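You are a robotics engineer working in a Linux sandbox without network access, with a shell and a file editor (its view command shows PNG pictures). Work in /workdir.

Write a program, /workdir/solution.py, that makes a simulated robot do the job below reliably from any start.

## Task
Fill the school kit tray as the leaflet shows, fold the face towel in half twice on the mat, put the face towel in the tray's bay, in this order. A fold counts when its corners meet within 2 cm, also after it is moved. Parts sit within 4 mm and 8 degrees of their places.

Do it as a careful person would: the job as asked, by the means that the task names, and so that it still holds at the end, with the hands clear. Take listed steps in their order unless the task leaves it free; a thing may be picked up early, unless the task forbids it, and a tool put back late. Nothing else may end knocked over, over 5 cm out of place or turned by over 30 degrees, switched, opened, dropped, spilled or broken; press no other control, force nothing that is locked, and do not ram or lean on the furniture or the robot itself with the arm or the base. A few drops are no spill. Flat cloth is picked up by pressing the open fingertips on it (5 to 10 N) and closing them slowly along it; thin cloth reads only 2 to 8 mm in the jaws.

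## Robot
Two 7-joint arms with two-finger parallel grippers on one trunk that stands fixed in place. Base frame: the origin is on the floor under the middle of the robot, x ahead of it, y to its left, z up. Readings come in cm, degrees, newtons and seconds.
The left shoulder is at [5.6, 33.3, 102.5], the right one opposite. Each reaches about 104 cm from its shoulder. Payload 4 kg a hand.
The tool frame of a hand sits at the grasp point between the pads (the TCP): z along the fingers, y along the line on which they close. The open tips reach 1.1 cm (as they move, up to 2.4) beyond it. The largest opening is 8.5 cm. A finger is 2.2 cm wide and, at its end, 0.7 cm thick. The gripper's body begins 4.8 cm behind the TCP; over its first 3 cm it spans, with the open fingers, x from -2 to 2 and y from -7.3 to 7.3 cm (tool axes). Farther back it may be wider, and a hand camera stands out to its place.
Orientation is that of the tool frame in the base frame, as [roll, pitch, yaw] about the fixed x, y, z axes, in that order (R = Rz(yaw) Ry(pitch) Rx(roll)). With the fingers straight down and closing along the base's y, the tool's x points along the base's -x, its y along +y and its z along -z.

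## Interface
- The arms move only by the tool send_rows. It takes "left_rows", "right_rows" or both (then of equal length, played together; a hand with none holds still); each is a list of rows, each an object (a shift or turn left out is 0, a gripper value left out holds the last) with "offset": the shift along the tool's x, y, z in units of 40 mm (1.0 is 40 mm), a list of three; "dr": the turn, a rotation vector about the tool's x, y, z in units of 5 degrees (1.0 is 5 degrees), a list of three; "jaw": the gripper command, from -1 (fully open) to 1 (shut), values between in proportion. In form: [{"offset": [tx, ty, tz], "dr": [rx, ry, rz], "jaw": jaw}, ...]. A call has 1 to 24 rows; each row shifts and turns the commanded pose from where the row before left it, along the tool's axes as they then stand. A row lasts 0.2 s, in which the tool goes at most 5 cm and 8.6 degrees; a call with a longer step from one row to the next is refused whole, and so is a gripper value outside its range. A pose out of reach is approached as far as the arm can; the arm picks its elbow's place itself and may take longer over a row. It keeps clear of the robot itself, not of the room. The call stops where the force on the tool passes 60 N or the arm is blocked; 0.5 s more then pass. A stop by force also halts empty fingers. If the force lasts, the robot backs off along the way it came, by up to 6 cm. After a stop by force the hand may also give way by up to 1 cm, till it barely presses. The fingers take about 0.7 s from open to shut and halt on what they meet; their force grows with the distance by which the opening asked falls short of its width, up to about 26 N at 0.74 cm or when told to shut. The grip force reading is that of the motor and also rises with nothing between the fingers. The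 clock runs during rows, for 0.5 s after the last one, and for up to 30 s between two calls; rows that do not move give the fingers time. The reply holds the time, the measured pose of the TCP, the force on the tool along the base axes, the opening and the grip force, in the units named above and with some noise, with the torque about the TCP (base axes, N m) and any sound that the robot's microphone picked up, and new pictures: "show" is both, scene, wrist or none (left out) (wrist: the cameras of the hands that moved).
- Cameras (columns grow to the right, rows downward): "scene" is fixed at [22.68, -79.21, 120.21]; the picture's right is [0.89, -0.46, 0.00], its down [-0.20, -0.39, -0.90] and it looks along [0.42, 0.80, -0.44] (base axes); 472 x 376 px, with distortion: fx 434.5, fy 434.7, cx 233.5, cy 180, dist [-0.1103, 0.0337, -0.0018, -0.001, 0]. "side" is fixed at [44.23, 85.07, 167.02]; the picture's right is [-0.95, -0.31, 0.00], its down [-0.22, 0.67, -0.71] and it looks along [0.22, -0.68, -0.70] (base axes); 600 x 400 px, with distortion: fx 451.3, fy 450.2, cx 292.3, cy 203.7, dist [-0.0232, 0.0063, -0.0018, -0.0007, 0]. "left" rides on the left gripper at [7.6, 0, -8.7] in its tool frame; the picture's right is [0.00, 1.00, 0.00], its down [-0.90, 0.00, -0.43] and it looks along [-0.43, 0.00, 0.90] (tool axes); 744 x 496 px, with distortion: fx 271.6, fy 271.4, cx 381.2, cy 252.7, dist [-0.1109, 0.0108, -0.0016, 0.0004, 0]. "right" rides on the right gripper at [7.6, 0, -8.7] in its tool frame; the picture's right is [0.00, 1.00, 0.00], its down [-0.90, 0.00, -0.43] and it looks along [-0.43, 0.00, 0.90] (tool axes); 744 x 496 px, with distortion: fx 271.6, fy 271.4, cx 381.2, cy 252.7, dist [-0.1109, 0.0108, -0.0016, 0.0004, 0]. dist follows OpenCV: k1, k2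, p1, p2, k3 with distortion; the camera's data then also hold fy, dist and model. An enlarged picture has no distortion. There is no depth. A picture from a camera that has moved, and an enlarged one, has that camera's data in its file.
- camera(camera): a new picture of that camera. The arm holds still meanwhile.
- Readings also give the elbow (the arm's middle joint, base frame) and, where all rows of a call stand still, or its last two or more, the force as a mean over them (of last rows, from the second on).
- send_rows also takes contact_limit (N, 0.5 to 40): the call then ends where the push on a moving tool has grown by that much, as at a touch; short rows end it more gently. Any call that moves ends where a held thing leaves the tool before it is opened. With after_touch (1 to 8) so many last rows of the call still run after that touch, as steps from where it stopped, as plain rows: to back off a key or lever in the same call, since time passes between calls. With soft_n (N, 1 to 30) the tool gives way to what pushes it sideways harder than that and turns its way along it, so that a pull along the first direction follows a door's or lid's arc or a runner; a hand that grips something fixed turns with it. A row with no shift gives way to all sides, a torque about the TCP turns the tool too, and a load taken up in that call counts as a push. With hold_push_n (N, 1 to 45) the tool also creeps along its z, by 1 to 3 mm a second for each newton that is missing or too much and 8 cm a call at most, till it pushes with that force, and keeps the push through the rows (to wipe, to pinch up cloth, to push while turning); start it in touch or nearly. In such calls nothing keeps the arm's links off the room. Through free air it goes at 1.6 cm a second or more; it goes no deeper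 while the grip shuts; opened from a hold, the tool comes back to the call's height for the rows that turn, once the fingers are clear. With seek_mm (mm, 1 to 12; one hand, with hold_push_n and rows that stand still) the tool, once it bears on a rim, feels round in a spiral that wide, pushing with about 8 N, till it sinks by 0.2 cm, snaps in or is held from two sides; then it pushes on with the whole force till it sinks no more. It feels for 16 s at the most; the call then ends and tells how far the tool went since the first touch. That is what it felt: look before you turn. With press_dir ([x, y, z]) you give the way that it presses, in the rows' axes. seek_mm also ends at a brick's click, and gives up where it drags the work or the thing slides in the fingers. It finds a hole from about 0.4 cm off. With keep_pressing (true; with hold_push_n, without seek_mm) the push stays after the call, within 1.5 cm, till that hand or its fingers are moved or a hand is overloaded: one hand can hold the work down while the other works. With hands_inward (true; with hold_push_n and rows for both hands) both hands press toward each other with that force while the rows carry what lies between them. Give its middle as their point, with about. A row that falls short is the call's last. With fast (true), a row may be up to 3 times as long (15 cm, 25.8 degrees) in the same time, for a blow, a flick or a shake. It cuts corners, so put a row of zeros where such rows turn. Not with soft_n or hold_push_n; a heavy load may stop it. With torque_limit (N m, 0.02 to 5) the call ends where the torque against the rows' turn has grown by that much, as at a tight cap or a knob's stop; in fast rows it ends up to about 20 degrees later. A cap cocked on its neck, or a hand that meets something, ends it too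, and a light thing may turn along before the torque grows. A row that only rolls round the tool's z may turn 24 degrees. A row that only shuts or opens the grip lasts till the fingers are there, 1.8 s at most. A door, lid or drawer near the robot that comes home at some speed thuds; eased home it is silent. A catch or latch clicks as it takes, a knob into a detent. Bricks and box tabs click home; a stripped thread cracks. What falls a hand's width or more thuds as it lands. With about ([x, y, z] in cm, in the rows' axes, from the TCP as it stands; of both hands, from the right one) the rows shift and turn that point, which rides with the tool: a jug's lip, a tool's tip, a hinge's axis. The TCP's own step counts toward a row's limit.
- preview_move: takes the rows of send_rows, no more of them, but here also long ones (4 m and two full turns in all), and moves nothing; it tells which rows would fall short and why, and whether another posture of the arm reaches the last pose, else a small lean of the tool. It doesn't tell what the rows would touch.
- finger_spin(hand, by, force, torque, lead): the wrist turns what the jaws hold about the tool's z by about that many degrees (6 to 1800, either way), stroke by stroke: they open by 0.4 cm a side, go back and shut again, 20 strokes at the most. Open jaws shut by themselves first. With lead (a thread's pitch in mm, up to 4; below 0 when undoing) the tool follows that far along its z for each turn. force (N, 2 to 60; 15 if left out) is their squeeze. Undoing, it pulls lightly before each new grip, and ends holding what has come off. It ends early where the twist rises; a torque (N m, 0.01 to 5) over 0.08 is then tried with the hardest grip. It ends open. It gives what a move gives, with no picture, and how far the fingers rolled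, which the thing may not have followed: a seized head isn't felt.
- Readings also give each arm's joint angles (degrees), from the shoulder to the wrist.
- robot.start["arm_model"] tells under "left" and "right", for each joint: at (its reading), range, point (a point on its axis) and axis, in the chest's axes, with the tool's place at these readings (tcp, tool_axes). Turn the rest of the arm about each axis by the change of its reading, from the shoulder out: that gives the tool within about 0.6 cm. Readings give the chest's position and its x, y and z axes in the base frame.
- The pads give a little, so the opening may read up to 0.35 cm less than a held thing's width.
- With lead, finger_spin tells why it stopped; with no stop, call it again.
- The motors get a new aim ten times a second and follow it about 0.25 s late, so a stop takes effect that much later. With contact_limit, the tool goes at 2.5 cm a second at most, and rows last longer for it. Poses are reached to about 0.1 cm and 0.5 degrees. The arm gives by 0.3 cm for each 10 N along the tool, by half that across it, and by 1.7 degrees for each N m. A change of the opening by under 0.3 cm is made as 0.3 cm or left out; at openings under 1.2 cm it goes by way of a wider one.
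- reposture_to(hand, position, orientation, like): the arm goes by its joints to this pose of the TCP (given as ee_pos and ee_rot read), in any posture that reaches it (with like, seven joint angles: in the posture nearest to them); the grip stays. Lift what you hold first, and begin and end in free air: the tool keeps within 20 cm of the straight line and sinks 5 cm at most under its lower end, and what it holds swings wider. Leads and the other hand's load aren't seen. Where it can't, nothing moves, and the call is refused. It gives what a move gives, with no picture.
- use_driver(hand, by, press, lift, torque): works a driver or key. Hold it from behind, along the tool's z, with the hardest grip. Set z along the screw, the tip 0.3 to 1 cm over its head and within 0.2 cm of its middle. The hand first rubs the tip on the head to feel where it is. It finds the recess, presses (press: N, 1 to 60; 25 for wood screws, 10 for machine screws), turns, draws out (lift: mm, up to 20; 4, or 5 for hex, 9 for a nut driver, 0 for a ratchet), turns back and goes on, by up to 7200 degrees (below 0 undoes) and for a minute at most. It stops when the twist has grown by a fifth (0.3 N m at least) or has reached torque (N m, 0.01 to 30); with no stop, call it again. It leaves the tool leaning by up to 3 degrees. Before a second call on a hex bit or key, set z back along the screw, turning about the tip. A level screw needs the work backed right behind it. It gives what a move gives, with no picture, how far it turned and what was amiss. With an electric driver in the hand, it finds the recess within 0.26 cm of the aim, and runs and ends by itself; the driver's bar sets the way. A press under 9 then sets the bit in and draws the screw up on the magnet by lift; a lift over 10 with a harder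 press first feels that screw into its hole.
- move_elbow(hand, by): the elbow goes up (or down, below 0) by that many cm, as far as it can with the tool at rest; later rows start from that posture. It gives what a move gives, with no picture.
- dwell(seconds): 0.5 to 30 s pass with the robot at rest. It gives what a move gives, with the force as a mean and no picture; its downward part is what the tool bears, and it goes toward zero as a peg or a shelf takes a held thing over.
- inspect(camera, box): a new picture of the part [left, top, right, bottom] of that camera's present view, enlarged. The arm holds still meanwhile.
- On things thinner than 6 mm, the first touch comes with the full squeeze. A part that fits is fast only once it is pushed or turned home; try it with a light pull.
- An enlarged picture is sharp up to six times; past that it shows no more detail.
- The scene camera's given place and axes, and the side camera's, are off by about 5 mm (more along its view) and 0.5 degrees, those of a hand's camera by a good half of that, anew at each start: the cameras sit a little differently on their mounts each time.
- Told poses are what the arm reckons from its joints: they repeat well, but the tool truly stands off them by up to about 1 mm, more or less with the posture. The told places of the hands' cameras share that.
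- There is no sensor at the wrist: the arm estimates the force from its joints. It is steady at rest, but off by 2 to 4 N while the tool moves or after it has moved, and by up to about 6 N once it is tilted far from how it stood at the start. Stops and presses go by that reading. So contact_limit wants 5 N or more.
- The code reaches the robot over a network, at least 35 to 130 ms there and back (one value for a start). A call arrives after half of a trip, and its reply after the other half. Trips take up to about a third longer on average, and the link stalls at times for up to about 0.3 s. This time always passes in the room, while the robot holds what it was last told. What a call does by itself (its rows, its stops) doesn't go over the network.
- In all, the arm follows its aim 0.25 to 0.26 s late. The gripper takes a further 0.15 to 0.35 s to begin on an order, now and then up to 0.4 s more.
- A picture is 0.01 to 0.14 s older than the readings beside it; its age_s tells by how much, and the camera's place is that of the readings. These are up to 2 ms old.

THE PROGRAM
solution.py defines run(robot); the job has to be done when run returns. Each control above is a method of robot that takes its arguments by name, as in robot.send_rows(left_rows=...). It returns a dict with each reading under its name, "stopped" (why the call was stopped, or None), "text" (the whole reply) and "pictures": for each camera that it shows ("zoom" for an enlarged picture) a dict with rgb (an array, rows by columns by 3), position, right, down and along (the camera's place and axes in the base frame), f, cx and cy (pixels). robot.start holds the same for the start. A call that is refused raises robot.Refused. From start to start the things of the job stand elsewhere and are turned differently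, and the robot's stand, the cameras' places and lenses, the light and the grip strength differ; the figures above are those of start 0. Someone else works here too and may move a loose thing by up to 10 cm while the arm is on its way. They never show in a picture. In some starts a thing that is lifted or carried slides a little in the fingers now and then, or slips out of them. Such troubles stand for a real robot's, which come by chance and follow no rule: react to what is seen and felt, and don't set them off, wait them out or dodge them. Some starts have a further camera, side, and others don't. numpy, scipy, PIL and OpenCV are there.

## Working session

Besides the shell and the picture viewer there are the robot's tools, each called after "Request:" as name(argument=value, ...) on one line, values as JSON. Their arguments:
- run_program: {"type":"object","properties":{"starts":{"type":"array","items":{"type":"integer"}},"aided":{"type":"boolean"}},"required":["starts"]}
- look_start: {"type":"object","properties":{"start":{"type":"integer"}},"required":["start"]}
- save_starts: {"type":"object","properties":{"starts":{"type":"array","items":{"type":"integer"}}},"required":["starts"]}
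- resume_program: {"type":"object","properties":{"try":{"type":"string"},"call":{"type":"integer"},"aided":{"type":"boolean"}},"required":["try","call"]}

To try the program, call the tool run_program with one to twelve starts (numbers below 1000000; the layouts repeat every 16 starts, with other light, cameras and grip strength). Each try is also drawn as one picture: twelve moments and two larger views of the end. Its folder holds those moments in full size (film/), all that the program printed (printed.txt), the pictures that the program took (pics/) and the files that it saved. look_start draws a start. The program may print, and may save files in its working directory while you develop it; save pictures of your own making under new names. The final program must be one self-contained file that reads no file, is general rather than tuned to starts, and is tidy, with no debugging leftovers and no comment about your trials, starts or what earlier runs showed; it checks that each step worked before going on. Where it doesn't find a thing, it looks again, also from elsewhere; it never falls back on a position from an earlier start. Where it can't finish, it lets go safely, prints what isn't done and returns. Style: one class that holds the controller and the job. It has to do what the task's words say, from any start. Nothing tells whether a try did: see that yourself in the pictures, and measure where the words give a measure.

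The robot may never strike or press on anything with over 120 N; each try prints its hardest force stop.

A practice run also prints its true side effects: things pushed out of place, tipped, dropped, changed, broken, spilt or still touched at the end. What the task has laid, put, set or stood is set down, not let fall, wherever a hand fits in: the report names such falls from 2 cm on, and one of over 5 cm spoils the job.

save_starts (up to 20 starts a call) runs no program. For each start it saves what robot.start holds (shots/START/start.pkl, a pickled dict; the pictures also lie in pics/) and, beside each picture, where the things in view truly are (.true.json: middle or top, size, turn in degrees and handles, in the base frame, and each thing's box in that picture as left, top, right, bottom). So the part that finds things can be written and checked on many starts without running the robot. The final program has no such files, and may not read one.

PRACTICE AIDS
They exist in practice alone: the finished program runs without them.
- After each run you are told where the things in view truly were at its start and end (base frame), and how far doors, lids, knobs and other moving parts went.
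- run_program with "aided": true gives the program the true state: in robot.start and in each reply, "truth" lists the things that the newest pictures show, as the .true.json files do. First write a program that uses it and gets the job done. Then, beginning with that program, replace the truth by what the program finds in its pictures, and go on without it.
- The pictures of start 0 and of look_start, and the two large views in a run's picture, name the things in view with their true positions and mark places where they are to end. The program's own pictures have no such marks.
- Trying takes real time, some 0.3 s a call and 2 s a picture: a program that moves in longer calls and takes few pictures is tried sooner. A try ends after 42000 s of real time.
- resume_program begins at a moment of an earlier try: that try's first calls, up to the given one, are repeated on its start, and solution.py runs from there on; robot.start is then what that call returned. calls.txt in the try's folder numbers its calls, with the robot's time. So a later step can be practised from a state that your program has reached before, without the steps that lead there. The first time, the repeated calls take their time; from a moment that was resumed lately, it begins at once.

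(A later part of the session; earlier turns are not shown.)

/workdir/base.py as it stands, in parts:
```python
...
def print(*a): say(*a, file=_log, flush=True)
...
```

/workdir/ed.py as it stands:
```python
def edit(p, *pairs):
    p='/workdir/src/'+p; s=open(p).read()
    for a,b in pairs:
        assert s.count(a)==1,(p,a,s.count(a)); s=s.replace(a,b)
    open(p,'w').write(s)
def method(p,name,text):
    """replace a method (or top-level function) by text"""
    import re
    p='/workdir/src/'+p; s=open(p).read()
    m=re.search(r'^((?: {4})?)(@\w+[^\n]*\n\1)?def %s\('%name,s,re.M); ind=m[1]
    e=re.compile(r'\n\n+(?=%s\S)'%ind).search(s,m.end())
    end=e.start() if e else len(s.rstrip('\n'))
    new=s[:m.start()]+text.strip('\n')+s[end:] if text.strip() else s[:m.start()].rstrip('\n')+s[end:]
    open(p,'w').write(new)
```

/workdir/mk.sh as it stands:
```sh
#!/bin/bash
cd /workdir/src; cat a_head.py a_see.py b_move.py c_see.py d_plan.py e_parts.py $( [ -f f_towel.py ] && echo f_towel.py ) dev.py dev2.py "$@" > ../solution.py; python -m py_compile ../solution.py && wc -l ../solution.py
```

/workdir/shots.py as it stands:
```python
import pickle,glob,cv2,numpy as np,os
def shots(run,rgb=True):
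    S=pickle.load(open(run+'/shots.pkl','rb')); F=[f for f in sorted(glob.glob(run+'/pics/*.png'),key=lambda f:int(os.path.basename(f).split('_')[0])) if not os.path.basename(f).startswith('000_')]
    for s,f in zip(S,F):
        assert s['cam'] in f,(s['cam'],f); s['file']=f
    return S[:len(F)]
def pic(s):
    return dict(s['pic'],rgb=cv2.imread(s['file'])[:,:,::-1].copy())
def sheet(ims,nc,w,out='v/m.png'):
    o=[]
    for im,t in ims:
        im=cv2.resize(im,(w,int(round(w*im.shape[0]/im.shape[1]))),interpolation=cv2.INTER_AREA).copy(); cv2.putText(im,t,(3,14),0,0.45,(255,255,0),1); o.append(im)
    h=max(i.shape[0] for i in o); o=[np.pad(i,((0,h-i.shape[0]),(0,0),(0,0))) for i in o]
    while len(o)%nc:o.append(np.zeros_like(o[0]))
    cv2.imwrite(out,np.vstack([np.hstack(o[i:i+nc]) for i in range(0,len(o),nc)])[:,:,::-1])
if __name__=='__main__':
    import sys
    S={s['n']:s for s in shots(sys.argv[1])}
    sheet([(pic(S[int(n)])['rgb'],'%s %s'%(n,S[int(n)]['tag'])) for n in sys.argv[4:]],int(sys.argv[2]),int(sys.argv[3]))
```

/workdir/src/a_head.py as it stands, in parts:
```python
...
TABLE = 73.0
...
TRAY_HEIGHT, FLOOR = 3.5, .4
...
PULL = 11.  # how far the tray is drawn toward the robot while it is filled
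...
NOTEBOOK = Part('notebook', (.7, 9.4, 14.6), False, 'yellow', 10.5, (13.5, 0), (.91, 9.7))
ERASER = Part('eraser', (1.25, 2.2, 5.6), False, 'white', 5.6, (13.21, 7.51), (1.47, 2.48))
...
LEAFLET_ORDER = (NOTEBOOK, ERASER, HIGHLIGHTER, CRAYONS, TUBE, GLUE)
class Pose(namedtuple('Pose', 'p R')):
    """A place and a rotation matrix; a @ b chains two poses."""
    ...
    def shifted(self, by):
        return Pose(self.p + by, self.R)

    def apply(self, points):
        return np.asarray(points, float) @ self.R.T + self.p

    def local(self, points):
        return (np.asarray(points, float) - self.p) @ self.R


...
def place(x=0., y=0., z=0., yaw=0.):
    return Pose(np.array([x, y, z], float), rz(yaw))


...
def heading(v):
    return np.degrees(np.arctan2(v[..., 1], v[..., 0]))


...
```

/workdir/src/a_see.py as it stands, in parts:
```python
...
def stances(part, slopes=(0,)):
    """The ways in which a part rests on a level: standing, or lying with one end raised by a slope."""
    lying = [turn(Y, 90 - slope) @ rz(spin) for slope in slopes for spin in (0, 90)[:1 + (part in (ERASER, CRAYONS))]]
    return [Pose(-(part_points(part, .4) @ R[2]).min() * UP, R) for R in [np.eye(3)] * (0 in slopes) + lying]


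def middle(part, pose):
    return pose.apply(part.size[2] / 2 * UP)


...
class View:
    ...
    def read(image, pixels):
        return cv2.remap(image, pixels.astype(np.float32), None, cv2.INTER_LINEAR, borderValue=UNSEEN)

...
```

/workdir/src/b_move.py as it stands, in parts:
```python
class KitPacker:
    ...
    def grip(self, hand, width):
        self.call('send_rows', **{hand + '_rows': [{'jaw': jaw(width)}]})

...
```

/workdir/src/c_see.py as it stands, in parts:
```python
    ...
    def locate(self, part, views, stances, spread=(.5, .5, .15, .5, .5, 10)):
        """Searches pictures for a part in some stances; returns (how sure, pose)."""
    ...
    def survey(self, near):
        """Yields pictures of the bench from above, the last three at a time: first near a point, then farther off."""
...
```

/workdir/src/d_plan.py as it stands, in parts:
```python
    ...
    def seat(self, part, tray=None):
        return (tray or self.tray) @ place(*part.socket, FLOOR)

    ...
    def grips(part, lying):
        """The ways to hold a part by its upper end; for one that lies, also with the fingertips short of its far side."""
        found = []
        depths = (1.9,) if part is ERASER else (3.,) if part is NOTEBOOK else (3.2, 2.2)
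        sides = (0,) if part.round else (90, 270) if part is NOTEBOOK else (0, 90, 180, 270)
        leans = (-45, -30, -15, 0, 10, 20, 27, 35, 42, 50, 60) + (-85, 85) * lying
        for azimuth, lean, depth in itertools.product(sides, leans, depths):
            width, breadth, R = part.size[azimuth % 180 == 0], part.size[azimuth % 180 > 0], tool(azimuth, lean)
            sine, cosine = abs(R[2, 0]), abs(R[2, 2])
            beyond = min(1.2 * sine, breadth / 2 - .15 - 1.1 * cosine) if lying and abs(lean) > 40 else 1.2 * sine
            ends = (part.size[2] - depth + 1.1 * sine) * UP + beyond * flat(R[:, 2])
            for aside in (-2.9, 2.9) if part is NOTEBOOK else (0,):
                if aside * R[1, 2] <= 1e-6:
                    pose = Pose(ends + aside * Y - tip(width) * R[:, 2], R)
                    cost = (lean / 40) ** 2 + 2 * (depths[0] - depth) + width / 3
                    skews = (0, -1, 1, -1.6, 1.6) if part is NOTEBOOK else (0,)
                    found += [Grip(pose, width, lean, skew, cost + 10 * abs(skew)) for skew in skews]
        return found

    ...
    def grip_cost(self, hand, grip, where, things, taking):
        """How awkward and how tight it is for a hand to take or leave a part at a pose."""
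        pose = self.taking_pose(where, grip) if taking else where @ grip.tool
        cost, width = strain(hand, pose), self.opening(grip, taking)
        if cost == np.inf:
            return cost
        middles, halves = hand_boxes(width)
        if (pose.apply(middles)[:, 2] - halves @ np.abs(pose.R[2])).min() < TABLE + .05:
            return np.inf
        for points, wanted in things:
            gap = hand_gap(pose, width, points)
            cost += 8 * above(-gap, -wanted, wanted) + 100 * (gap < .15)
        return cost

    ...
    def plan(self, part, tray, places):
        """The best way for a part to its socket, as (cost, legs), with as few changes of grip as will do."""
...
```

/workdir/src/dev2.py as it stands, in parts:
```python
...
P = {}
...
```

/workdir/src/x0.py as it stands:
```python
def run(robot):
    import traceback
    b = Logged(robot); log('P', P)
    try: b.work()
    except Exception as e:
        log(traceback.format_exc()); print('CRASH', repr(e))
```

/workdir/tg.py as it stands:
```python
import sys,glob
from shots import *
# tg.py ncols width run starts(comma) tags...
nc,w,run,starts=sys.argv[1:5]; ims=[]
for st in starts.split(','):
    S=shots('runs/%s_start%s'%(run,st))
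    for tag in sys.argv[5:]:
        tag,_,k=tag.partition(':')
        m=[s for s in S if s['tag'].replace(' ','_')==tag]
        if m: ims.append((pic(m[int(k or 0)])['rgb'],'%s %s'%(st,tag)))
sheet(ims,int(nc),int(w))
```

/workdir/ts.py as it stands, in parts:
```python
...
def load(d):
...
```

```bash
cd /workdir; cat > /tmp/e2.py <<'E'
from ed import *
method('c_see.py','find_loose_parts','''
    def find_loose_parts(self):
        """Finds the parts that stand on the bench, the notebook in its stand; what is doubtful gets a closer look later."""
        area = self.bench.apply([0, 65, 0])
        self.astray = dict.fromkeys(sorted(LEAFLET_ORDER, key=lambda part: part is ERASER), area)
        for views in itertools.islice(self.survey(area), 1, 5):
            for part in [part for part in self.astray if part not in self.places]:
                sure, pose = self.locate(part, views, [place()])
                if sure > .35:
                    self.places[part], self.astray[part] = pose, middle(part, pose)
                if sure > .52:
                    del self.astray[part]
            if len(self.places) == len(LEAFLET_ORDER):
                break
        self.stand = self.places.get(NOTEBOOK)
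''')
E
python /tmp/e2.py; ./mk.sh x0.py; cat > tlie.py <<'E'
import sys,time,pickle
exec(open("src/a_head.py").read()+open("src/a_see.py").read()+'class Job:\n    held={}\n'+open('src/d_plan.py').read())
np.set_printoptions(precision=1,suppress=True)
st=sys.argv[1]; S=pickle.load(open('runs/038_start%s/shots.pkl'%st,'rb')); P={p.name:p for p in LEAFLET_ORDER}
j=Job(); j.bench=Pose(*[s for s in S if s['tag']=='survey'][0]['tray']); first=[s for s in S if s['tag']=='shift'][0]
j.tray=j.bench@place(-PULL); base={P[k]:Pose(*v) for k,v in first['places'].items()}; j.stand=base[NOTEBOOK]
rng=np.random.default_rng(int(st))
def show(part,places):
    t0=time.time(); c,legs=j.plan(part,j.tray,places)
    print(st,part.name,j.bench.local(middle(part,places[part])),'%.0f'%heading(places[part].R[:,2]@j.bench.R),'-> %.0f'%c,' + '.join('%s%d%s'%(l.hand[0],l.grip.lean,'_' if l.target.R[2,2]<.7 else '') for l in legs or []),'%.0fs'%(time.time()-t0),flush=True)
if st=='204': show(ERASER,{P[k]:Pose(*v) for k,v in [s for s in S if s['n']>140 and s['tag']=='take eraser'][0]['places'].items()})
for k in range(int(sys.argv[2])):
    i=rng.integers(1,6); part=LEAFLET_ORDER[i]; places={**base,**{p:j.seat(p) for p in LEAFLET_ORDER[:i]}}
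    inbay=rng.random()<.5; r=9.4-part.size[2]/2-.5
    spot=j.tray@place(-5+rng.uniform(-r,r),rng.uniform(-r,r),FLOOR) if inbay else j.bench@place(rng.uniform(-14,10),rng.uniform(17,45),.6)
    places[part]=spot@place(yaw=rng.uniform(0,360))@stances(part)[1].shifted(-part.size[2]/2*X); show(part,places)
E
for s in 204 200 201 205; do python tlie.py $s 7 > /tmp/l$s.txt 2>&1 & done; wait; cat /tmp/l20?.txt; nproc
```

```text
1852 ../solution.py
200 eraser [-13.3  22.    1.2] -154 -> 12 l42 + r-15 1s
200 pencil tube [-1.4 27.5  2.4] 22 -> 28 l85 + r27 5s
200 pencil tube [-18.   -3.6   2.2] -33 -> 21 r85 + r0 5s
200 highlighter [-11.3  21.    1.4] 161 -> 8 r42 4s
200 eraser [-13.   24.6   1.2] -54 -> 14 r-45 + r10 1s
200 crayon box [-0.5 24.5  1.8] -95 -> 18 r60 + r0 5s
200 pencil tube [-9.7 29.8  2.4] -117 -> 11 l42 + r0 5s
201 highlighter [-2.3 33.6  1.4] -114 -> 15 l42 4s
201 glue stick [-10.4  32.2   1.6] -40 -> 16 l50 4s
201 pencil tube [-0.6 21.3  2.4] 1 -> 16 l60 + l27 4s
201 glue stick [-7.9 19.5  1.6] 76 -> 12 l42 4s
201 glue stick [-13.2  -4.1   1.4] 68 -> 26 l-85_ + l42 6s
201 highlighter [-6.3 33.   1.4] -28 -> 21 l50 3s
201 eraser [-13.9  34.1   1.2] 9 -> 11 l42 + l20 1s
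204 eraser [-12.3   3.7   1.1] -15 -> 24 r85 + r-15 1s
204 pencil tube [ 0.8 23.3  2.4] 4 -> inf  2s
204 crayon box [-19.7  -1.9   1.6] -10 -> 17 r60 + r0 3s
204 pencil tube [-19.5  -3.    2.2] 74 -> 10 r42 6s
204 pencil tube [-18.3   0.3   2.2] 63 -> 9 r42 5s
204 crayon box [-16.1   0.7   1.6] -117 -> 16 r50 + r0 4s
204 crayon box [-3.9 40.2  1.8] 154 -> 13 r-45 + r0 5s
204 glue stick [-13.7  -1.9   1.4] -8 -> 129 r85 + r10 4s
205 crayon box [-13.3  -2.6   1.6] 151 -> 19 l60 + r0 4s
205 glue stick [-16.3  -3.8   1.4] 139 -> 20 r-85_ + r42 6s
205 pencil tube [ 0.6 29.6  2.4] -52 -> 19 r-85 + r0 5s
205 glue stick [ 8.6 29.3  1.6] 89 -> 11 l42 + r10 5s
205 crayon box [-9.7 27.7  1.8] 173 -> 18 r60 + r0 4s
205 pencil tube [-14.    3.9   2.2] 168 -> 15 l60 + r0 4s
205 pencil tube [-19.8  -1.3   2.2] 13 -> 22 r85_ + r42 3s
2
```

```bash
cd /workdir; python - <<'E'
from ed import *
edit('d_plan.py',("+ (-85, 85) * lying","+ (-120, -100, -75, 75, 100, 120) * lying"))
E
for s in 204 202; do python tlie.py $s 14 > /tmp/l$s.txt 2>&1 & done; wait; cat /tmp/l20[24].txt
```

```text
202 eraser [-12.1   2.3   1. ] 108 -> 15 r50 + r10 1s
202 highlighter [-15.4   3.    1.2] 76 -> 13 r-75 + r10 4s
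202 glue stick [-13.4   0.2   1.4] 126 -> 12 r-75 + r10 3s
202 glue stick [-2.3 21.3  1.6] 161 -> 12 r-45 + r10 4s
202 crayon box [-11.1  36.6   1.8] -108 -> 15 r-75 + r0 3s
202 glue stick [-20.4   0.5   1.4] 102 -> 13 r-75 + r10 4s
202 eraser [-17.2   5.3   1. ] -20 -> 18 r60 + r10 1s
202 crayon box [-18.1   4.    1.6] -160 -> 29 r-100_ + l-45 + r0 5s
202 glue stick [-11.1  32.5   1.6] 16 -> 17 l75 + r10 4s
202 pencil tube [-19.7   0.    2.2] 32 -> 16 r-75 + r0 3s
202 pencil tube [-15.8   1.    2.2] 78 -> 11 r42 4s
202 eraser [-9.6 29.1  1.2] -130 -> 14 l50 + r-15 1s
202 highlighter [-18.7  -2.1   1.2] -156 -> 13 r-75 + r10 3s
202 pencil tube [-9.8 30.7  2.4] 79 -> 11 l42 + r0 3s
204 eraser [-12.3   3.7   1.1] -15 -> 28 r100_ + l-45 + r10 3s
204 pencil tube [ 0.8 23.3  2.4] 4 -> 23 r100_ + r42 3s
204 crayon box [-19.7  -1.9   1.6] -10 -> 17 r60 + r0 3s
204 pencil tube [-19.5  -3.    2.2] 74 -> 10 r42 4s
204 pencil tube [-18.3   0.3   2.2] 63 -> 9 r42 3s
204 crayon box [-16.1   0.7   1.6] -117 -> 15 r-75 + r0 3s
204 crayon box [-3.9 40.2  1.8] 154 -> 13 r-45 + r0 4s
204 glue stick [-13.7  -1.9   1.4] -8 -> 22 r100_ + r42 3s
204 pencil tube [-3.9 44.8  2.4] -132 -> 11 l42 + r0 3s
204 eraser [ 8.1 20.5  1.2] 59 -> 31 r-120_ + l42 + r-15 1s
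204 pencil tube [ 4.2 34.9  2.4] 110 -> 11 l42 + r0 3s
204 highlighter [ 4.  29.2  1.4] -147 -> 10 l42 + r10 3s
204 glue stick [-13.   -2.5   1.4] 68 -> 16 r-75 + r10 4s
204 pencil tube [ 0.5 29.1  2.4] 65 -> 13 l60 + r0 4s
204 highlighter [-13.   -4.3   1.2] -37 -> 19 r75 + r10 3s
```

```bash
cd /workdir; python - <<'E'
from ed import *
edit('d_plan.py',("""        if (pose.apply(middles)[:, 2] - halves @ np.abs(pose.R[2])).min() < TABLE + .05:
""","""        if (pose.apply(middles)[:, 2] - halves @ np.abs(pose.R[2]) < TABLE + np.where(middles[:, 2] > -3, .05, 1.5)).any():
"""))
E
./mk.sh x0.py; python tlie.py 204 3
```

```text
1852 ../solution.py
204 eraser [-12.3   3.7   1.1] -15 -> 28 r100_ + l-45 + r10 2s
204 pencil tube [ 0.8 23.3  2.4] 4 -> 29 r100_ + r50 3s
204 crayon box [-19.7  -1.9   1.6] -10 -> 17 r60 + r0 3s
204 pencil tube [-19.5  -3.    2.2] 74 -> 13 l-45 + r0 3s
```

Request:
run_program(starts=[216,218,219,220,222,224,225,226,227,228,229,231], aided=true)

```text
start 216: the program ran to its end; ended at 680 s after 391 calls; force stops 0; side effects: none; picture: runs/040_start216/film.png
truly, at the start (base frame, cm): crayon box middle [63.8, 20.7, 77.7], turned 142.0 degrees; yellow squared notebook middle [71.6, 23.4, 80.6], turned -82.0 degrees; eraser middle [77.5, 32.2, 75.8], turned -125.0 degrees; pencil tube middle [57.6, 45.5, 78.0], turned 17.0 degrees; glue stick middle [64.4, 26.9, 77.2], turned -89.0 degrees; highlighter middle [61.2, 32.6, 77.5], turned -94.0 degrees; face towel middle [71.2, -1.7, 73.3], its own corners [[52.7, 10.5, 73.3], [58.9, -19.1, 73.4], [88.7, -13.4, 73.6], [82.5, 16.1, 73.6]], 100% lying open; mat top [71.6, 0.5, 73.0], turned -90.0 degrees; tray's bay top [65.6, -31.0, 73.4], turned -90.0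 degrees; notebook stand middle [71.6, 23.4, 74.6], turned -82.0 degrees; kit tray middle [70.6, -31.0, 74.7], turned -90.0 degrees
truly, at the end (base frame, cm): crayon box middle [78.5, -25.1, 78.1], turned 90.0 degrees; yellow squared notebook middle [84.0, -30.7, 80.7], turned -90.0 degrees; eraser middle [83.7, -23.2, 76.2], turned -90.0 degrees; pencil tube middle [78.5, -33.0, 78.4], turned -16.0 degrees; glue stick middle [78.6, -38.1, 77.6], turned -79.0 degrees; highlighter middle [83.8, -38.4, 77.9], turned -88.0 degrees; face towel middle [66.8, -31.4, 74.7], its own corners [[58.9, -24.5, 74.2], [58.6, -24.7, 74.8], [59.6, -24.4, 75.6], [59.8, -24.5, 73.7]], 27% lying open; mat top [71.6, 0.5, 73.0], turned -90.0 degrees; tray's bay top [65.6, -30.9, 73.4], turned -90.0 degrees; left steel cupboard door middle [70.7, -78.8, 92.0], turned to 0.0 degrees (shut 0.0, open 105.0)
truly, parts that move: left steel cupboard door turns from 0 (shut) to 105 (open) degrees: 0 at the start, 0 to 0 on the way, 0 at the end
Done: the tray is filled, and the towel lies folded in its bay.

start 218: the program ran to its end; ended at 686 s after 411 calls; force stops 0; side effects: none; picture: runs/040_start218/film.png
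truly, at the start (base frame, cm): crayon box middle [61.7, 32.2, 77.7], turned -85.0 degrees; yellow squared notebook middle [77.4, 20.4, 80.6], turned -113.0 degrees; eraser middle [71.9, 36.0, 75.8], turned -119.0 degrees; pencil tube middle [66.2, 23.7, 78.0], turned -22.0 degrees; glue stick middle [55.7, 17.4, 77.2], turned -90.0 degrees; highlighter middle [67.0, 36.2, 77.5], turned -79.0 degrees; face towel middle [70.7, -7.5, 73.3], its own corners [[56.2, 9.3, 73.3], [54.0, -20.9, 73.4], [84.3, -23.6, 73.3], [86.4, 6.5, 73.6]], 100% lying open; mat top [71.6, -4.5, 73.0], turned -90.0 degrees; tray's bay top [65.6, -36.0, 73.4], turned -90.0 degrees; tall riser middle [18.0, 80.5, 79.0], turned 0.0 degrees; purple notebook pack middle [17.5, 88.5, 83.9], turned 0.0 degrees; kit tray middle [70.6, -36.0, 74.7], turned -90.0 degrees; blue notebook pack middle [17.5, 94.5, 83.9], turned 0.0 degrees
truly, at the end (base frame, cm): crayon box middle [78.5, -29.8, 78.1], turned -90.0 degrees; yellow squared notebook middle [84.1, -35.3, 80.7], turned -89.0 degrees; eraser middle [83.7, -27.8, 76.2], turned -90.0 degrees; pencil tube middle [78.7, -37.6, 78.4], turned -27.0 degrees; glue stick middle [78.6, -42.7, 77.6], turned -77.0 degrees; highlighter middle [83.8, -43.0, 77.9], turned -108.0 degrees; face towel middle [66.3, -37.0, 74.7], its own corners [[58.7, -29.3, 74.2], [60.5, -29.1, 74.8], [60.3, -29.0, 75.8], [59.8, -29.0, 73.8]], 27% lying open; mat top [71.6, -4.5, 73.0], turned -90.0 degrees; tray's bay top [65.7, -35.6, 73.4], turned -90.0 degrees; left steel cupboard door middle [70.7, -83.8, 92.0], turned to 0.0 degrees (shut 0.0, open 105.0); tall riser middle [18.0, 80.5, 79.0], turned 0.0 degrees; kit tray middle [70.7, -35.6, 74.7], turned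 -90.0 degrees
truly, parts that move: left steel cupboard door turns from 0 (shut) to 105 (open) degrees: 0 at the start, 0 to 0 on the way, 0 at the end
Done: the tray is filled, and the towel lies folded in its bay.

start 219: the program ran to its end; ended at 682 s after 408 calls; force stops 0; side effects: none; picture: runs/040_start219/film.png
truly, at the start (base frame, cm): crayon box middle [64.8, 43.5, 77.7], turned -84.0 degrees; yellow squared notebook middle [70.9, 23.9, 80.6], turned -81.0 degrees; eraser middle [71.4, 41.3, 75.8], turned -68.0 degrees; pencil tube middle [74.0, 34.9, 78.0], turned -160.0 degrees; glue stick middle [58.8, 29.3, 77.2], turned -101.0 degrees; highlighter middle [59.7, 38.6, 77.5], turned -55.0 degrees; face towel middle [73.8, 0.2, 73.4], its own corners [[57.4, 15.0, 73.3], [59.1, -15.1, 73.4], [88.8, -14.1, 75.0], [87.5, 16.1, 74.1]], 100% lying open; mat top [71.6, 0.5, 73.0], turned -90.0 degrees; tray's bay top [65.6, -31.0, 73.4], turned -90.0 degrees; tall riser middle [18.0, 85.5, 79.0], turned 0.0 degrees; purple notebook pack middle [17.5, 93.5, 83.9], turned 0.0 degrees; blue notebook pack middle [17.5, 99.5, 83.9], turned 0.0 degrees; tall riser middle [4.0, 85.5, 79.0], turned 0.0 degrees
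truly, at the end (base frame, cm): crayon box middle [78.3, -25.6, 78.1], turned 90.0 degrees; yellow squared notebook middle [83.8, -31.3, 80.7], turned -90.0 degrees; eraser middle [83.6, -23.8, 76.2], turned -90.0 degrees; pencil tube middle [78.3, -33.5, 78.4], turned 149.0 degrees; glue stick middle [78.3, -38.5, 77.6], turned -101.0 degrees; highlighter middle [83.5, -38.9, 77.9], turned -11.0 degrees; face towel middle [65.3, 2.3, 74.4], its own corners [[70.9, 12.3, 74.0], [70.9, 6.9, 77.7], [75.9, -5.7, 73.3], [71.3, 11.6, 73.4]], 35% lying open; mat top [71.6, 0.5, 73.0], turned -90.0 degrees; tray's bay top [65.4, -31.3, 73.4], turned -90.0 degrees; left steel cupboard door middle [70.7, -78.8, 92.0], turned to 0.0 degrees (shut 0.0, open 105.0)
truly, parts that move: left steel cupboard door turns from 0 (shut) to 105 (open) degrees: 0 at the start, 0 to 0 on the way, 0 at the end
Not done: fold the towel; put the towel in the bay (the towel does not lie folded twice).

start 220: the program ran to its end; ended at 729 s after 407 calls; force stops 0; side effects: none; picture: runs/040_start220/film.png
truly, at the start (base frame, cm): crayon box middle [66.8, 23.2, 77.7], turned 68.0 degrees; yellow squared notebook middle [75.9, 25.9, 80.6], turned -115.0 degrees; eraser middle [63.4, 36.8, 75.8], turned -85.0 degrees; pencil tube middle [58.8, 42.2, 78.0], turned -66.0 degrees; glue stick middle [56.4, 29.7, 77.2], turned -64.0 degrees; highlighter middle [62.0, 30.0, 77.5], turned -89.0 degrees; face towel middle [70.7, 3.0, 73.3], its own corners [[54.2, 17.8, 73.3], [55.9, -12.4, 73.4], [86.3, -11.2, 73.3], [84.5, 18.9, 73.6]], 100% lying open; mat top [71.6, 0.5, 73.0], turned -90.0 degrees; tray's bay top [65.6, -31.0, 73.4], turned -90.0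 degrees; notebook stand middle [75.9, 25.9, 74.6], turned -115.0 degrees
truly, at the end (base frame, cm): crayon box middle [78.3, -25.3, 78.1], turned -90.0 degrees; yellow squared notebook middle [83.8, -30.9, 80.7], turned -90.0 degrees; eraser middle [83.6, -23.4, 76.2], turned -90.0 degrees; pencil tube middle [78.3, -33.0, 78.4], turned -89.0 degrees; glue stick middle [78.3, -38.3, 77.6], turned -55.0 degrees; highlighter middle [83.5, -38.6, 77.9], turned -72.0 degrees; face towel middle [66.0, -31.5, 74.7], its own corners [[58.7, -23.6, 74.3], [58.5, -24.0, 75.2], [59.9, -23.9, 75.8], [59.5, -24.6, 73.7]], 26% lying open; mat top [71.6, 0.5, 73.0], turned -90.0 degrees; tray's bay top [65.4, -31.0, 73.4], turned -90.0 degrees; left steel cupboard door middle [70.7, -78.8, 92.0], turned to 0.0 degrees (shut 0.0, open 105.0)
truly, parts that move: left steel cupboard door turns from 0 (shut) to 105 (open) degrees: 0 at the start, 0 to 0 on the way, 0 at the end
[4: something slipped out of the fingers] Done: the tray is filled, and the towel lies folded in its bay.

start 222: the program ran to its end; ended at 651 s after 388 calls; force stops 0; side effects: none; picture: runs/040_start222/film.png
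truly, at the start (base frame, cm): crayon box middle [57.0, 25.9, 77.7], turned -162.0 degrees; yellow squared notebook middle [79.3, 32.8, 80.6], turned -64.0 degrees; eraser middle [73.0, 45.2, 75.8], turned -72.0 degrees; pencil tube middle [63.9, 51.0, 78.0], turned -29.0 degrees; glue stick middle [66.5, 29.3, 77.2], turned -67.0 degrees; highlighter middle [66.7, 40.0, 77.5], turned -84.0 degrees; face towel middle [74.3, 2.7, 73.3], its own corners [[58.0, 17.8, 73.3], [59.2, -12.4, 73.4], [89.6, -11.8, 73.3], [88.4, 18.4, 73.6]], 100% lying open; mat top [71.6, 5.5, 73.0], turned -90.0 degrees; tray's bay top [65.6, -26.0, 73.4], turned -90.0 degrees; tall riser middle [18.0, 90.5, 79.0], turned 0.0 degrees
truly, at the end (base frame, cm): crayon box middle [78.3, -20.1, 78.1], turned 90.0 degrees; yellow squared notebook middle [84.4, -25.7, 80.7], turned -90.0 degrees; eraser middle [83.6, -18.2, 76.2], turned -90.0 degrees; pencil tube middle [78.4, -28.0, 78.4], turned -130.0 degrees; glue stick middle [78.4, -33.1, 77.6], turned -54.0 degrees; highlighter middle [83.6, -33.4, 77.9], turned -34.0 degrees; face towel middle [65.7, -26.8, 74.6], its own corners [[58.2, -19.3, 74.3], [58.2, -19.2, 75.2], [59.6, -19.2, 75.9], [59.1, -19.5, 73.8]], 27% lying open; mat top [71.6, 5.5, 73.0], turned -90.0 degrees; tray's bay top [65.5, -25.9, 73.4], turned -90.0 degrees; left steel cupboard door middle [70.7, -73.8, 92.0], turned to 0.0 degrees (shut 0.0, open 105.0)
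truly, parts that move: left steel cupboard door turns from 0 (shut) to 105 (open) degrees: 0 at the start, 0 to 0 on the way, 0 at the end
Done: the tray is filled, and the towel lies folded in its bay.

start 224: the program ran to its end; ended at 684 s after 411 calls; force stops 0; side effects: none; picture: runs/040_start224/film.png
truly, at the start (base frame, cm): crayon box middle [63.2, 43.5, 77.7], turned 84.0 degrees; yellow squared notebook middle [75.3, 21.7, 80.6], turned -58.0 degrees; eraser middle [67.9, 23.2, 75.8], turned -79.0 degrees; pencil tube middle [59.0, 19.3, 78.0], turned -161.0 degrees; glue stick middle [66.3, 35.3, 77.2], turned -83.0 degrees; highlighter middle [61.1, 25.2, 77.5], turned -78.0 degrees; face towel middle [72.7, -2.7, 73.3], its own corners [[55.6, 11.4, 73.3], [58.6, -18.7, 73.4], [88.8, -16.3, 73.3], [85.9, 13.8, 73.6]], 100% lying open; mat top [71.6, 0.5, 73.0], turned -90.0 degrees; tray's bay top [65.6, -31.0, 73.4], turned -90.0 degrees; notebook stand middle [75.3, 21.7, 74.6], turned -58.0 degrees; kit tray middle [70.6, -31.0, 74.7], turned -90.0 degrees
truly, at the end (base frame, cm): crayon box middle [78.4, -25.1, 78.1], turned -90.0 degrees; yellow squared notebook middle [83.9, -30.7, 80.7], turned -90.0 degrees; eraser middle [83.6, -23.2, 76.2], turned -90.0 degrees; pencil tube middle [78.5, -33.0, 78.4], turned -135.0 degrees; glue stick middle [78.4, -38.1, 77.6], turned -54.0 degrees; highlighter middle [83.6, -38.3, 77.9], turned -100.0 degrees; face towel middle [65.8, -31.3, 74.7], its own corners [[57.9, -24.4, 74.3], [58.3, -24.2, 74.9], [58.5, -24.2, 75.7], [58.6, -24.3, 73.8]], 27% lying open; mat top [71.6, 0.5, 73.0], turned -90.0 degrees; tray's bay top [65.5, -30.8, 73.4], turned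 -90.0 degrees; left steel cupboard door middle [70.7, -78.8, 92.0], turned to 0.0 degrees (shut 0.0, open 105.0)
truly, parts that move: left steel cupboard door turns from 0 (shut) to 105 (open) degrees: 0 at the start, 0 to 0 on the way, 0 at the end
Done: the tray is filled, and the towel lies folded in its bay.

start 225: the program ran to its end; ended at 698 s after 423 calls; force stops 0; side effects: none; picture: runs/040_start225/film.png
truly, at the start (base frame, cm): crayon box middle [75.8, 33.5, 77.7], turned -37.0 degrees; yellow squared notebook middle [75.5, 17.6, 80.6], turned -102.0 degrees; eraser middle [65.7, 31.4, 75.8], turned -125.0 degrees; pencil tube middle [63.0, 19.2, 78.0], turned -68.0 degrees; glue stick middle [69.6, 28.6, 77.2], turned -91.0 degrees; highlighter middle [66.8, 36.1, 77.5], turned -115.0 degrees; face towel middle [72.4, -8.8, 73.3], its own corners [[55.9, 6.0, 73.3], [57.6, -24.2, 73.4], [88.0, -23.0, 73.3], [86.2, 7.1, 73.6]], 100% lying open; mat top [71.6, -4.5, 73.0], turned -90.0 degrees; tray's bay top [65.6, -36.0, 73.4], turned -90.0 degrees; notebook stand middle [75.5, 17.6, 74.6], turned -102.0 degrees
truly, at the end (base frame, cm): crayon box middle [78.7, -30.4, 78.1], turned -90.0 degrees; yellow squared notebook middle [84.2, -36.1, 80.7], turned -90.0 degrees; eraser middle [83.9, -28.5, 76.2], turned -90.0 degrees; pencil tube middle [78.7, -38.0, 78.4], turned -58.0 degrees; glue stick middle [78.7, -43.3, 77.6], turned -72.0 degrees; highlighter middle [83.9, -43.6, 77.9], turned -172.0 degrees; face towel middle [66.3, -37.0, 74.6], its own corners [[58.3, -30.1, 74.4], [58.8, -30.0, 75.3], [60.1, -29.7, 75.9], [58.8, -30.3, 73.8]], 26% lying open; mat top [71.6, -4.5, 73.0], turned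 -90.0 degrees; tray's bay top [65.8, -36.1, 73.4], turned -90.0 degrees; left steel cupboard door middle [70.7, -83.8, 92.0], turned to 0.0 degrees (shut 0.0, open 105.0); tall riser middle [18.0, 80.5, 79.0], turned 0.0 degrees; kit tray middle [70.8, -36.1, 74.7], turned -90.0 degrees
truly, parts that move: left steel cupboard door turns from 0 (shut) to 105 (open) degrees: 0 at the start, 0 to 0 on the way, 0 at the end
Done: the tray is filled, and the towel lies folded in its bay.

start 226: the program ran to its end; ended at 551 s after 362 calls; force stops 0; side effects: none; picture: runs/040_start226/film.png
truly, at the start (base frame, cm): crayon box middle [32.7, 72.0, 77.7], turned 179.0 degrees; yellow squared notebook middle [51.5, 68.9, 80.6], turned -42.0 degrees; eraser middle [28.1, 68.3, 75.8], turned -66.0 degrees; pencil tube middle [36.0, 51.7, 78.0], turned -53.0 degrees; glue stick middle [25.9, 58.4, 77.2], turned -82.0 degrees; highlighter middle [30.2, 62.4, 77.5], turned -19.0 degrees; face towel middle [55.1, 44.1, 73.3], its own corners [[32.9, 43.3, 73.3], [55.1, 22.8, 73.4], [76.1, 44.7, 73.3], [53.8, 64.8, 74.0]], 100% lying open; mat top [57.4, 43.9, 73.0], turned -45.0 degrees; tray's bay top [75.4, 17.4, 73.4], turned -45.0 degrees
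truly, at the end (base frame, cm): crayon box middle [80.2, 30.0, 78.1], turned 135.0 degrees; yellow squared notebook middle [88.5, 30.2, 80.7], turned -45.0 degrees; eraser middle [82.6, 35.0, 76.2], turned -45.0 degrees; pencil tube middle [85.6, 24.6, 78.4], turned -10.0 degrees; glue stick middle [89.4, 20.8, 77.6], turned 158.0 degrees; highlighter middle [93.3, 24.3, 77.9], turned -98.0 degrees; face towel middle [61.0, 39.1, 73.7], its own corners [[44.9, 32.1, 73.3], [46.0, 33.4, 74.8], [65.4, 54.7, 74.6], [65.4, 54.4, 73.5]], 52% lying open; mat top [57.4, 43.9, 73.0], turned -45.0 degrees; tray's bay top [75.2, 16.8, 73.4], turned -45.0 degrees; notebook stand middle [51.5, 68.9, 74.6], turned -42.0 degrees; leaflet middle [81.2, 61.7, 86.3], turned -39.0 degrees
truly, parts that move: left steel cupboard door turns from 0 (shut) to 105 (open) degrees: 0 at the start, 0 to 0 on the way, 0 at the end
[towel: the hands do not reach the towel] [towel: the hands do not reach the towel] [towel: the hands do not reach the towel] Not done: fold the towel; put the towel in the bay (the hands do not reach the towel).

start 227: the program ran to its end; ended at 629 s after 371 calls; force stops 0; side effects: none; picture: runs/040_start227/film.png
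truly, at the start (base frame, cm): crayon box middle [65.9, 22.9, 77.7], turned -142.0 degrees; yellow squared notebook middle [84.7, 19.8, 80.6], turned -121.0 degrees; eraser middle [76.1, 23.3, 75.8], turned -97.0 degrees; pencil tube middle [64.7, 15.3, 78.0], turned -20.0 degrees; glue stick middle [67.1, 31.4, 77.2], turned -101.0 degrees; highlighter middle [55.4, 26.0, 77.5], turned -110.0 degrees; face towel middle [72.0, -6.9, 73.3], its own corners [[58.3, 10.6, 73.3], [54.7, -19.4, 73.4], [84.8, -23.7, 73.3], [88.4, 6.3, 73.6]], 100% lying open; mat top [71.6, -4.5, 73.0], turned -90.0 degrees; tray's bay top [65.6, -36.0, 73.4], turned -90.0 degrees; tall riser middle [18.0, 80.5, 79.0], turned 0.0 degrees; purple notebook pack middle [17.5, 88.5, 83.9], turned 0.0 degrees; kit tray middle [70.6, -36.0, 74.7], turned -90.0 degrees; blue notebook pack middle [17.5, 94.5, 83.9], turned 0.0 degrees; tall riser middle [4.0, 80.5, 79.0], turned 0.0 degrees; green notebook pack middle [17.5, 100.5, 83.9], turned 0.0 degrees
truly, at the end (base frame, cm): crayon box middle [78.4, -30.0, 78.1], turned 90.0 degrees; yellow squared notebook middle [84.5, -35.7, 80.7], turned -90.0 degrees; eraser middle [83.7, -28.1, 76.2], turned -90.0 degrees; pencil tube middle [78.5, -37.9, 78.4], turned -16.0 degrees; glue stick middle [78.5, -43.0, 77.6], turned -87.0 degrees; highlighter middle [83.7, -43.3, 77.9], turned -111.0 degrees; face towel middle [65.4, -37.3, 74.6], its own corners [[57.8, -29.3, 73.9], [59.1, -29.3, 74.8], [59.3, -29.5, 75.7], [59.4, -29.8, 73.7]], 27% lying open; mat top [71.6, -4.5, 73.0], turned -90.0 degrees; tray's bay top [65.6, -35.8, 73.4], turned -90.0 degrees; left steel cupboard door middle [70.7, -83.8, 92.0], turned to 0.0 degrees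 (shut 0.0, open 105.0); kit tray middle [70.6, -35.8, 74.7], turned -90.0 degrees
truly, parts that move: left steel cupboard door turns from 0 (shut) to 105 (open) degrees: 0 at the start, 0 to 0 on the way, 0 at the end
Done: the tray is filled, and the towel lies folded in its bay.

start 228: the program ran to its end; ended at 706 s after 414 calls; force stops 0; side effects: none; picture: runs/040_start228/film.png
truly, at the start (base frame, cm): crayon box middle [75.8, 25.6, 77.7], turned 145.0 degrees; yellow squared notebook middle [73.8, 36.3, 80.6], turned -117.0 degrees; eraser middle [61.7, 43.8, 75.8], turned -84.0 degrees; pencil tube middle [64.0, 33.7, 78.0], turned -138.0 degrees; glue stick middle [65.6, 40.4, 77.2], turned -79.0 degrees; highlighter middle [67.6, 47.4, 77.5], turned -79.0 degrees; face towel middle [70.9, 3.6, 73.3], its own corners [[53.2, 17.0, 73.3], [57.5, -13.0, 73.4], [87.6, -9.2, 73.3], [83.3, 20.6, 73.6]], 100% lying open; mat top [71.6, 5.5, 73.0], turned -90.0 degrees; tray's bay top [65.6, -26.0, 73.4], turned -90.0 degrees; kit tray middle [70.6, -26.0, 74.7], turned -90.0 degrees; notebook stand middle [73.8, 36.3, 74.6], turned -117.0 degrees
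truly, at the end (base frame, cm): crayon box middle [78.4, -20.0, 78.1], turned 90.0 degrees; yellow squared notebook middle [84.0, -25.6, 80.7], turned -90.0 degrees; eraser middle [83.6, -18.1, 76.2], turned -90.0 degrees; pencil tube middle [78.5, -27.8, 78.4], turned -145.0 degrees; glue stick middle [78.5, -33.0, 77.6], turned -82.0 degrees; highlighter middle [83.7, -33.3, 77.9], turned -59.0 degrees; face towel middle [65.7, -26.3, 74.6], its own corners [[57.9, -19.0, 74.3], [58.3, -18.9, 74.9], [59.4, -19.1, 75.7], [58.5, -19.1, 73.8]], 26% lying open; mat top [71.6, 5.5, 73.0], turned -90.0 degrees; tray's bay top [65.6, -25.9, 73.4], turned -90.0 degrees; left steel cupboard door middle [70.7, -73.8, 92.0], turned to 0.0 degrees (shut 0.0, open 105.0); notebook stand middle [73.7, 36.3, 74.6], turned -117.0 degrees
truly, parts that move: left steel cupboard door turns from 0 (shut) to 105 (open) degrees: 0 at the start, 0 to 0 on the way, 0 at the end
Done: the tray is filled, and the towel lies folded in its bay.

start 229: the program ran to its end; ended at 720 s after 412 calls; force stops 0; side effects: none; picture: runs/040_start229/film.png
truly, at the start (base frame, cm): crayon box middle [75.2, 49.1, 77.7], turned -162.0 degrees; yellow squared notebook middle [70.4, 36.2, 80.6], turned -109.0 degrees; eraser middle [61.9, 45.5, 75.8], turned -98.0 degrees; pencil tube middle [59.9, 54.2, 78.0], turned 66.0 degrees; glue stick middle [66.1, 44.6, 77.2], turned -92.0 degrees; highlighter middle [69.6, 49.3, 77.5], turned -86.0 degrees; face towel middle [71.3, 8.2, 73.3], its own corners [[55.7, 24.0, 73.3], [55.6, -6.3, 73.4], [86.0, -6.9, 73.3], [86.0, 23.3, 73.6]], 100% lying open; mat top [71.6, 10.5, 73.0], turned -90.0 degrees; tray's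 bay top [65.6, -21.0, 73.4], turned -90.0 degrees; notebook stand middle [70.4, 36.2, 74.6], turned -109.0 degrees; kit tray middle [70.6, -21.0, 74.7], turned -90.0 degrees
truly, at the end (base frame, cm): crayon box middle [78.6, -15.4, 78.1], turned 90.0 degrees; yellow squared notebook middle [84.7, -20.9, 80.7], turned -90.0 degrees; eraser middle [83.9, -13.4, 76.2], turned -90.0 degrees; pencil tube middle [78.7, -23.1, 78.4], turned -35.0 degrees; glue stick middle [78.7, -28.3, 77.6], turned -116.0 degrees; highlighter middle [84.0, -28.6, 77.9], turned -98.0 degrees; face towel middle [66.1, -21.9, 74.7], its own corners [[58.4, -14.9, 74.2], [58.4, -14.5, 74.8], [59.4, -14.3, 75.7], [59.4, -15.4, 73.7]], 27% lying open; mat top [71.6, 10.5, 73.0], turned -90.0 degrees; tray's bay top [65.8, -21.1, 73.4], turned -90.0 degrees; left steel cupboard door middle [70.7, -68.8, 92.0], turned to 0.0 degrees (shut 0.0, open 105.0); notebook stand middle [70.4, 36.2, 74.6], turned -109.0 degrees
truly, parts that move: left steel cupboard door turns from 0 (shut) to 105 (open) degrees: 0 at the start, 0 to 0 on the way, 0 at the end
Done: the tray is filled, and the towel lies folded in its bay.

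start 231: the program ran to its end; ended at 448 s after 295 calls; force stops 0; side effects: none; picture: runs/040_start231/film.png
truly, at the start (base frame, cm): crayon box middle [37.3, 51.1, 77.7], turned 96.0 degrees; yellow squared notebook middle [45.6, 67.7, 80.6], turned -8.0 degrees; eraser middle [30.1, 75.1, 75.8], turned -47.0 degrees; pencil tube middle [32.7, 61.6, 78.0], turned -121.0 degrees; glue stick middle [24.0, 54.2, 77.2], turned -35.0 degrees; highlighter middle [25.8, 71.3, 77.5], turned -47.0 degrees; face towel middle [58.3, 41.8, 73.3], its own corners [[36.3, 39.0, 73.3], [60.3, 20.6, 73.4], [79.2, 44.4, 73.3], [55.2, 62.7, 73.6]], 100% lying open; mat top [57.4, 43.9, 73.0], turned -45.0 degrees; tray's bay top [75.4, 17.4, 73.4], turned -45.0 degrees; notebook stand middle [45.6, 67.7, 74.6], turned -8.0 degrees
truly, at the end (base frame, cm): crayon box middle [80.4, 30.6, 78.1], turned 135.0 degrees; yellow squared notebook middle [88.3, 30.6, 80.7], turned -45.0 degrees; eraser middle [82.8, 35.7, 76.2], turned -45.0 degrees; pencil tube middle [85.8, 25.2, 78.4], turned -62.0 degrees; glue stick middle [89.5, 21.5, 77.6], turned -54.0 degrees; highlighter middle [93.5, 24.9, 77.9], turned -149.0 degrees; face towel middle [62.0, 39.1, 73.7], its own corners [[46.5, 30.8, 73.3], [47.8, 32.1, 74.8], [64.9, 55.1, 74.6], [64.7, 55.1, 73.5]], 52% lying open; mat top [57.4, 43.9, 73.0], turned -45.0 degrees; tray's bay top [75.3, 17.5, 73.4], turned -45.0 degrees; notebook stand middle [45.6, 67.8, 74.6], turned -8.0 degrees; leaflet middle [78.9, 60.8, 86.3], turned -46.0 degrees
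truly, parts that move: left steel cupboard door turns from 0 (shut) to 105 (open) degrees: 0 at the start, 0 to 0 on the way, 0 at the end
[towel: the hands do not reach the towel] [towel: the hands do not reach the towel] [towel: the hands do not reach the towel] Not done: fold the towel; put the towel in the bay (the hands do not reach the towel).
```

```bash
cd /workdir; python ts4.py 040; python ts5.py 040; python tn.py notebook 040 | cut -c10-200; grep -A12 "== see towel" runs/040_start219/log.txt | grep -v "err \[" | cut -c1-250 | tail -5; grep "TOWEL\|CORNER\|LAYERS\|PINCH" runs/040_start219/log.txt | cut -c1-220; python tg.py 3 496 040 219 see_towel:0 pinched1 down2 see_towel:1 corner:-3 corner:-2 pinched2 corner:-1 see_towel:2
```

```text
040 216 L8  f1 [ 0.8  0.1][ 1.9  0.2] n1 | f2 [ 0.8  0.2][ 1.2  0.5][ 0.4  0.5] 1.3 | 1.4 | [ 0.9  0.1][ 1.2 -0.1][ 0.2  0.1] 1.2 w 0.59 0.56 0.56 0.92
040 218 L10 f1 [ 1.1 -0.2][ 2.2 -0.0] n1 | f2 [ 1.1 -0.1][-0.7  0.8][-0.3  0.8] 2.0 | 2.0 | [ 1.1 -0.3][-0.7 -0.1][-0.5  0.0] 1.8 w 0.8 0.63 0.63 0.94
040 220 L12 f1 [ 0.4  0.2][ 1.5 -0.2] n1 | f2 [ 0.3  0.3][ 0.7  0.4][-0.5  0.6] 1.2 | 1.2 | [ 0.8  1.0][ 1.0  0.6][-0.4  0.7] 1.4 w 0.65 0.6 0.6 0.88
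040 222 L14 f1 [ 0.3 -0.2][ 1.3 -0.2] n1 | f2 [ 0.3 -0.1][ 0.5  0.3][-0.8  0.3] 1.3 | 1.2 | [ 0.9  0.2][ 0.9  0.3][-0.5  0.3] 1.4 w 0.68 0.65 0.65 0.97
040 224 L0  f1 [ 0.8  0.0][ 2.2  0.0] n1 | f2 [ 0.7  0.1][ 0.1  0.7][ 0.3  0.7] 0.8 | 1.0 | [ 0.7 -0.1][ 0.3  0.1][ 0.1  0.1] 0.7 w 0.72 0.68 0.68 1.01
040 225 L1  f1 [ 0.3  0.4][ 1.6 -0.3] n1 | f2 [ 0.3  0.4][-0.1  0.9][-1.3  1.2] 1.8 | 1.5 | [ 0.5  0.2][-0.0  0.3][-1.3  0.5] 1.8 w 0.97 0.87 0.87 0.97
040 227 L3  f1 [ 0.9  0.2][ 2.0  0.2] n1 | f2 [ 0.9  0.3][-0.4  0.6][-0.1  0.3] 1.3 | 1.1 | [ 1.6  0.4][ 0.3  0.5][ 0.1  0.3] 1.7 w 0.84 0.68 0.68 1.0
040 228 L4  f1 [ 0.7  0.2][ 1.8  0.0] n1 | f2 [ 0.6  0.4][ 0.2  0.7][-0.9  0.5] 1.4 | 1.2 | [ 0.6  0.1][ 0.2  0.2][-0.9 -0.0] 1.5 w 0.92 0.84 0.84 1.04
040 229 L5  f1 [ 0.8  0.6][ 1.5 -0.3] n1 | f2 [ 0.9  0.6][ 1.1  1.3][ 0.3  1.3] 1.7 | 1.7 | [ 1.0  0.5][ 1.0  0.9][-0.0  1.1] 1.3 w 0.68 0.64 0.64 0.92
hand -1 9 median [ 0.7  0.3  0.2  0.7 -0.3  0.6  0.9  0.2  0.3  0.3 -0.4  0.3] sd [ 0.3  0.2  0.6  0.3  0.6  0.3  0.3  0.4  0.6  0.3  0.5  0.4]
040 216 h-1 R from c1 [ 0.3 -7.1] c2 [ 2.2 -7.0] z3.2 w 0.59 0.56 
040 218 h-1 R from c1 [ 0.1 -7.2] c2 [ 2.3 -7.2] z3.3 w 0.8 0.63 
040 219 h-1 R from c1 [ 1.8 -6.9] c2 [ 3.6 -7.2] z3.1 w 0.78 0.59 
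040 220 h-1 R from c1 [ 0.8 -7.0] c2 [ 2.3 -7.2] z3.1 w 0.65 0.6 
040 222 h-1 L from c1 [ 0.6 -7.0] c2 [ 1.9 -7.2] z3.1 w 0.68 0.65 
040 224 h-1 R from c1 [-0.1 -7.3] c2 [ 2.1 -7.3] z3.2 w 0.72 0.68 
040 225 h-1 R from c1 [ 0.7 -6.9] c2 [ 2.3 -7.2] z3.0 w 0.97 0.87 
040 227 h-1 R from c1 [ 0.3 -7.0] c2 [ 2.2 -6.8] z3.2 w 0.84 0.68 
040 228 h-1 R from c1 [ 0.6 -7.3] c2 [ 2.4 -7.2] z3.1 w 0.92 0.84 
040 229 h-1 L from c1 [ 0.3 -6.7] c2 [ 1.8 -7.0] z3.1 w 0.68 0.64 
216 1 IN(0.11 -0.02|0.03 0.17 y0.1)
218 1 IN(0.01 -0.37|0.02 -0.25 y-0.5)
219 1 IN(0.03 0.06|0.01 0.18 y0.6)
220 1 IN(0.03 -0.27|-0.07 -0.01 y-0.2)
222 1 IN(0.05 0.03|0.02 0.08 y0.4)
224 1 IN(0.06 0.04|0.01 0.32 y-0.1)
225 1 IN(0.02 0.11|0.11 0.14 y0.2)
226 1 IN(0.01 -0.15|-0.16 -0.23 y-0.1)
227 1 --(-0.02 -0.31|-0.09 -0.20 y-0.6)
228 1 IN(0.01 -0.28|0.01 -0.11 y-0.5)
229 1 IN(0.04 -0.21|0.02 -0.17 y0.1)
231 2 --(0.01 -0.48|0.12 -0.52 y-0.3) IN(0.02 -0.10|-0.01 -0.16 y0.0)
400 picture left see towel
401 t669 send 6 L [49.74  6.5  98.03] F [0.8, 1.2, 0.4] w 8.47 0.0 q [60, 18, 23, 106, 17, 36, -50] 
403 picture left see towel
404 t674 send 15 L [ 43.09  51.96 100.05] F [0.5, 0.6, 0.0] w 8.47 0.0 q [1, 13, 39, 104, -17, 59, 45] 
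405 t677 send 15 R [49.95 -5.49 97.81] F [0.6, -1.2, -0.9] w 8.51 0.1 q [90, 32, 70, 105, -26, 40, -13] 
TOWEL seen0.5 [[57.4, 15.0, 73.3], [59.1, -15.1, 73.4], [88.8, -14.1, 75.0], [87.5, 16.1, 74.1]] 75.1 1.0 spread 42.8
   CORNER left -1 1.0 vs expected [-0.33 -0.29  0.  ] vs truth (0, array([ 0.16, -0.21]))
   CORNER right -1 -1.0 vs expected [-0.33 -0.05  0.  ] vs truth (1, array([-0.04,  0.17]))
LAYERS 0.48 0.59
PINCH [0.48, 0.59]
TOWEL pinched1 [[59.3, 15.0, 73.4], [60.8, -14.7, 73.9], [87.5, -14.4, 73.3], [86.2, 15.8, 73.5]] 75.2 0.97 spread 40.7
LAYERS 0.44 0.44
LAYERS 0.44 0.44
   CORNER left 1 1.0 vs expected [-0.83 -0.88  0.  ] vs truth (3, array([ 0.2 , -0.23]))
   CORNER right 1 -1.0 vs expected [-1.08 -0.46  0.  ] vs truth (2, array([-0.14,  0.24]))
TOWEL down2 [[66.7, 14.3, 74.5], [67.3, -15.1, 75.0], [72.5, -16.9, 73.3], [71.0, 13.3, 73.5]] 76.4 0.54 spread 31.7
TOWEL seen1.0 [[70.8, 13.9, 74.2], [71.1, -15.7, 74.0], [71.4, -17.5, 73.3], [71.2, 12.8, 73.5]] 74.7 0.54 spread 31.4
   CORNER right 1 -1.0 vs expected [0.02 0.11 0.  ] vs truth (0, array([ 0.16, -0.54])) (3, array([ 1.26, -0.16]))
   CORNER right -1 -1.0 vs expected [1.43 0.1  0.  ] vs truth (1, array([ 0.02, -0.41])) (2, array([ 1.82, -0.13]))
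LAYERS 0.78
PINCH [0.78]
TOWEL pinched2 [[70.9, 12.1, 74.2], [70.0, -16.9, 75.2], [69.7, -17.8, 73.8], [71.3, 11.4, 73.5]] 75.2 0.49 spread 29.9
LAYERS 0.59
LAYERS 0.59
   CORNER right 1 -1.0 vs expected [-1.73 -0.03  0.  ] vs truth (0, array([ 0.21, -0.6 ])) (3, array([ 0.92, -0.21]))
TOWEL down1 [[70.9, 12.2, 74.0], [70.2, 4.8, 75.9], [75.8, -5.7, 73.3], [71.3, 11.6, 73.4]] 77.6 0.34 spread 18.6
```

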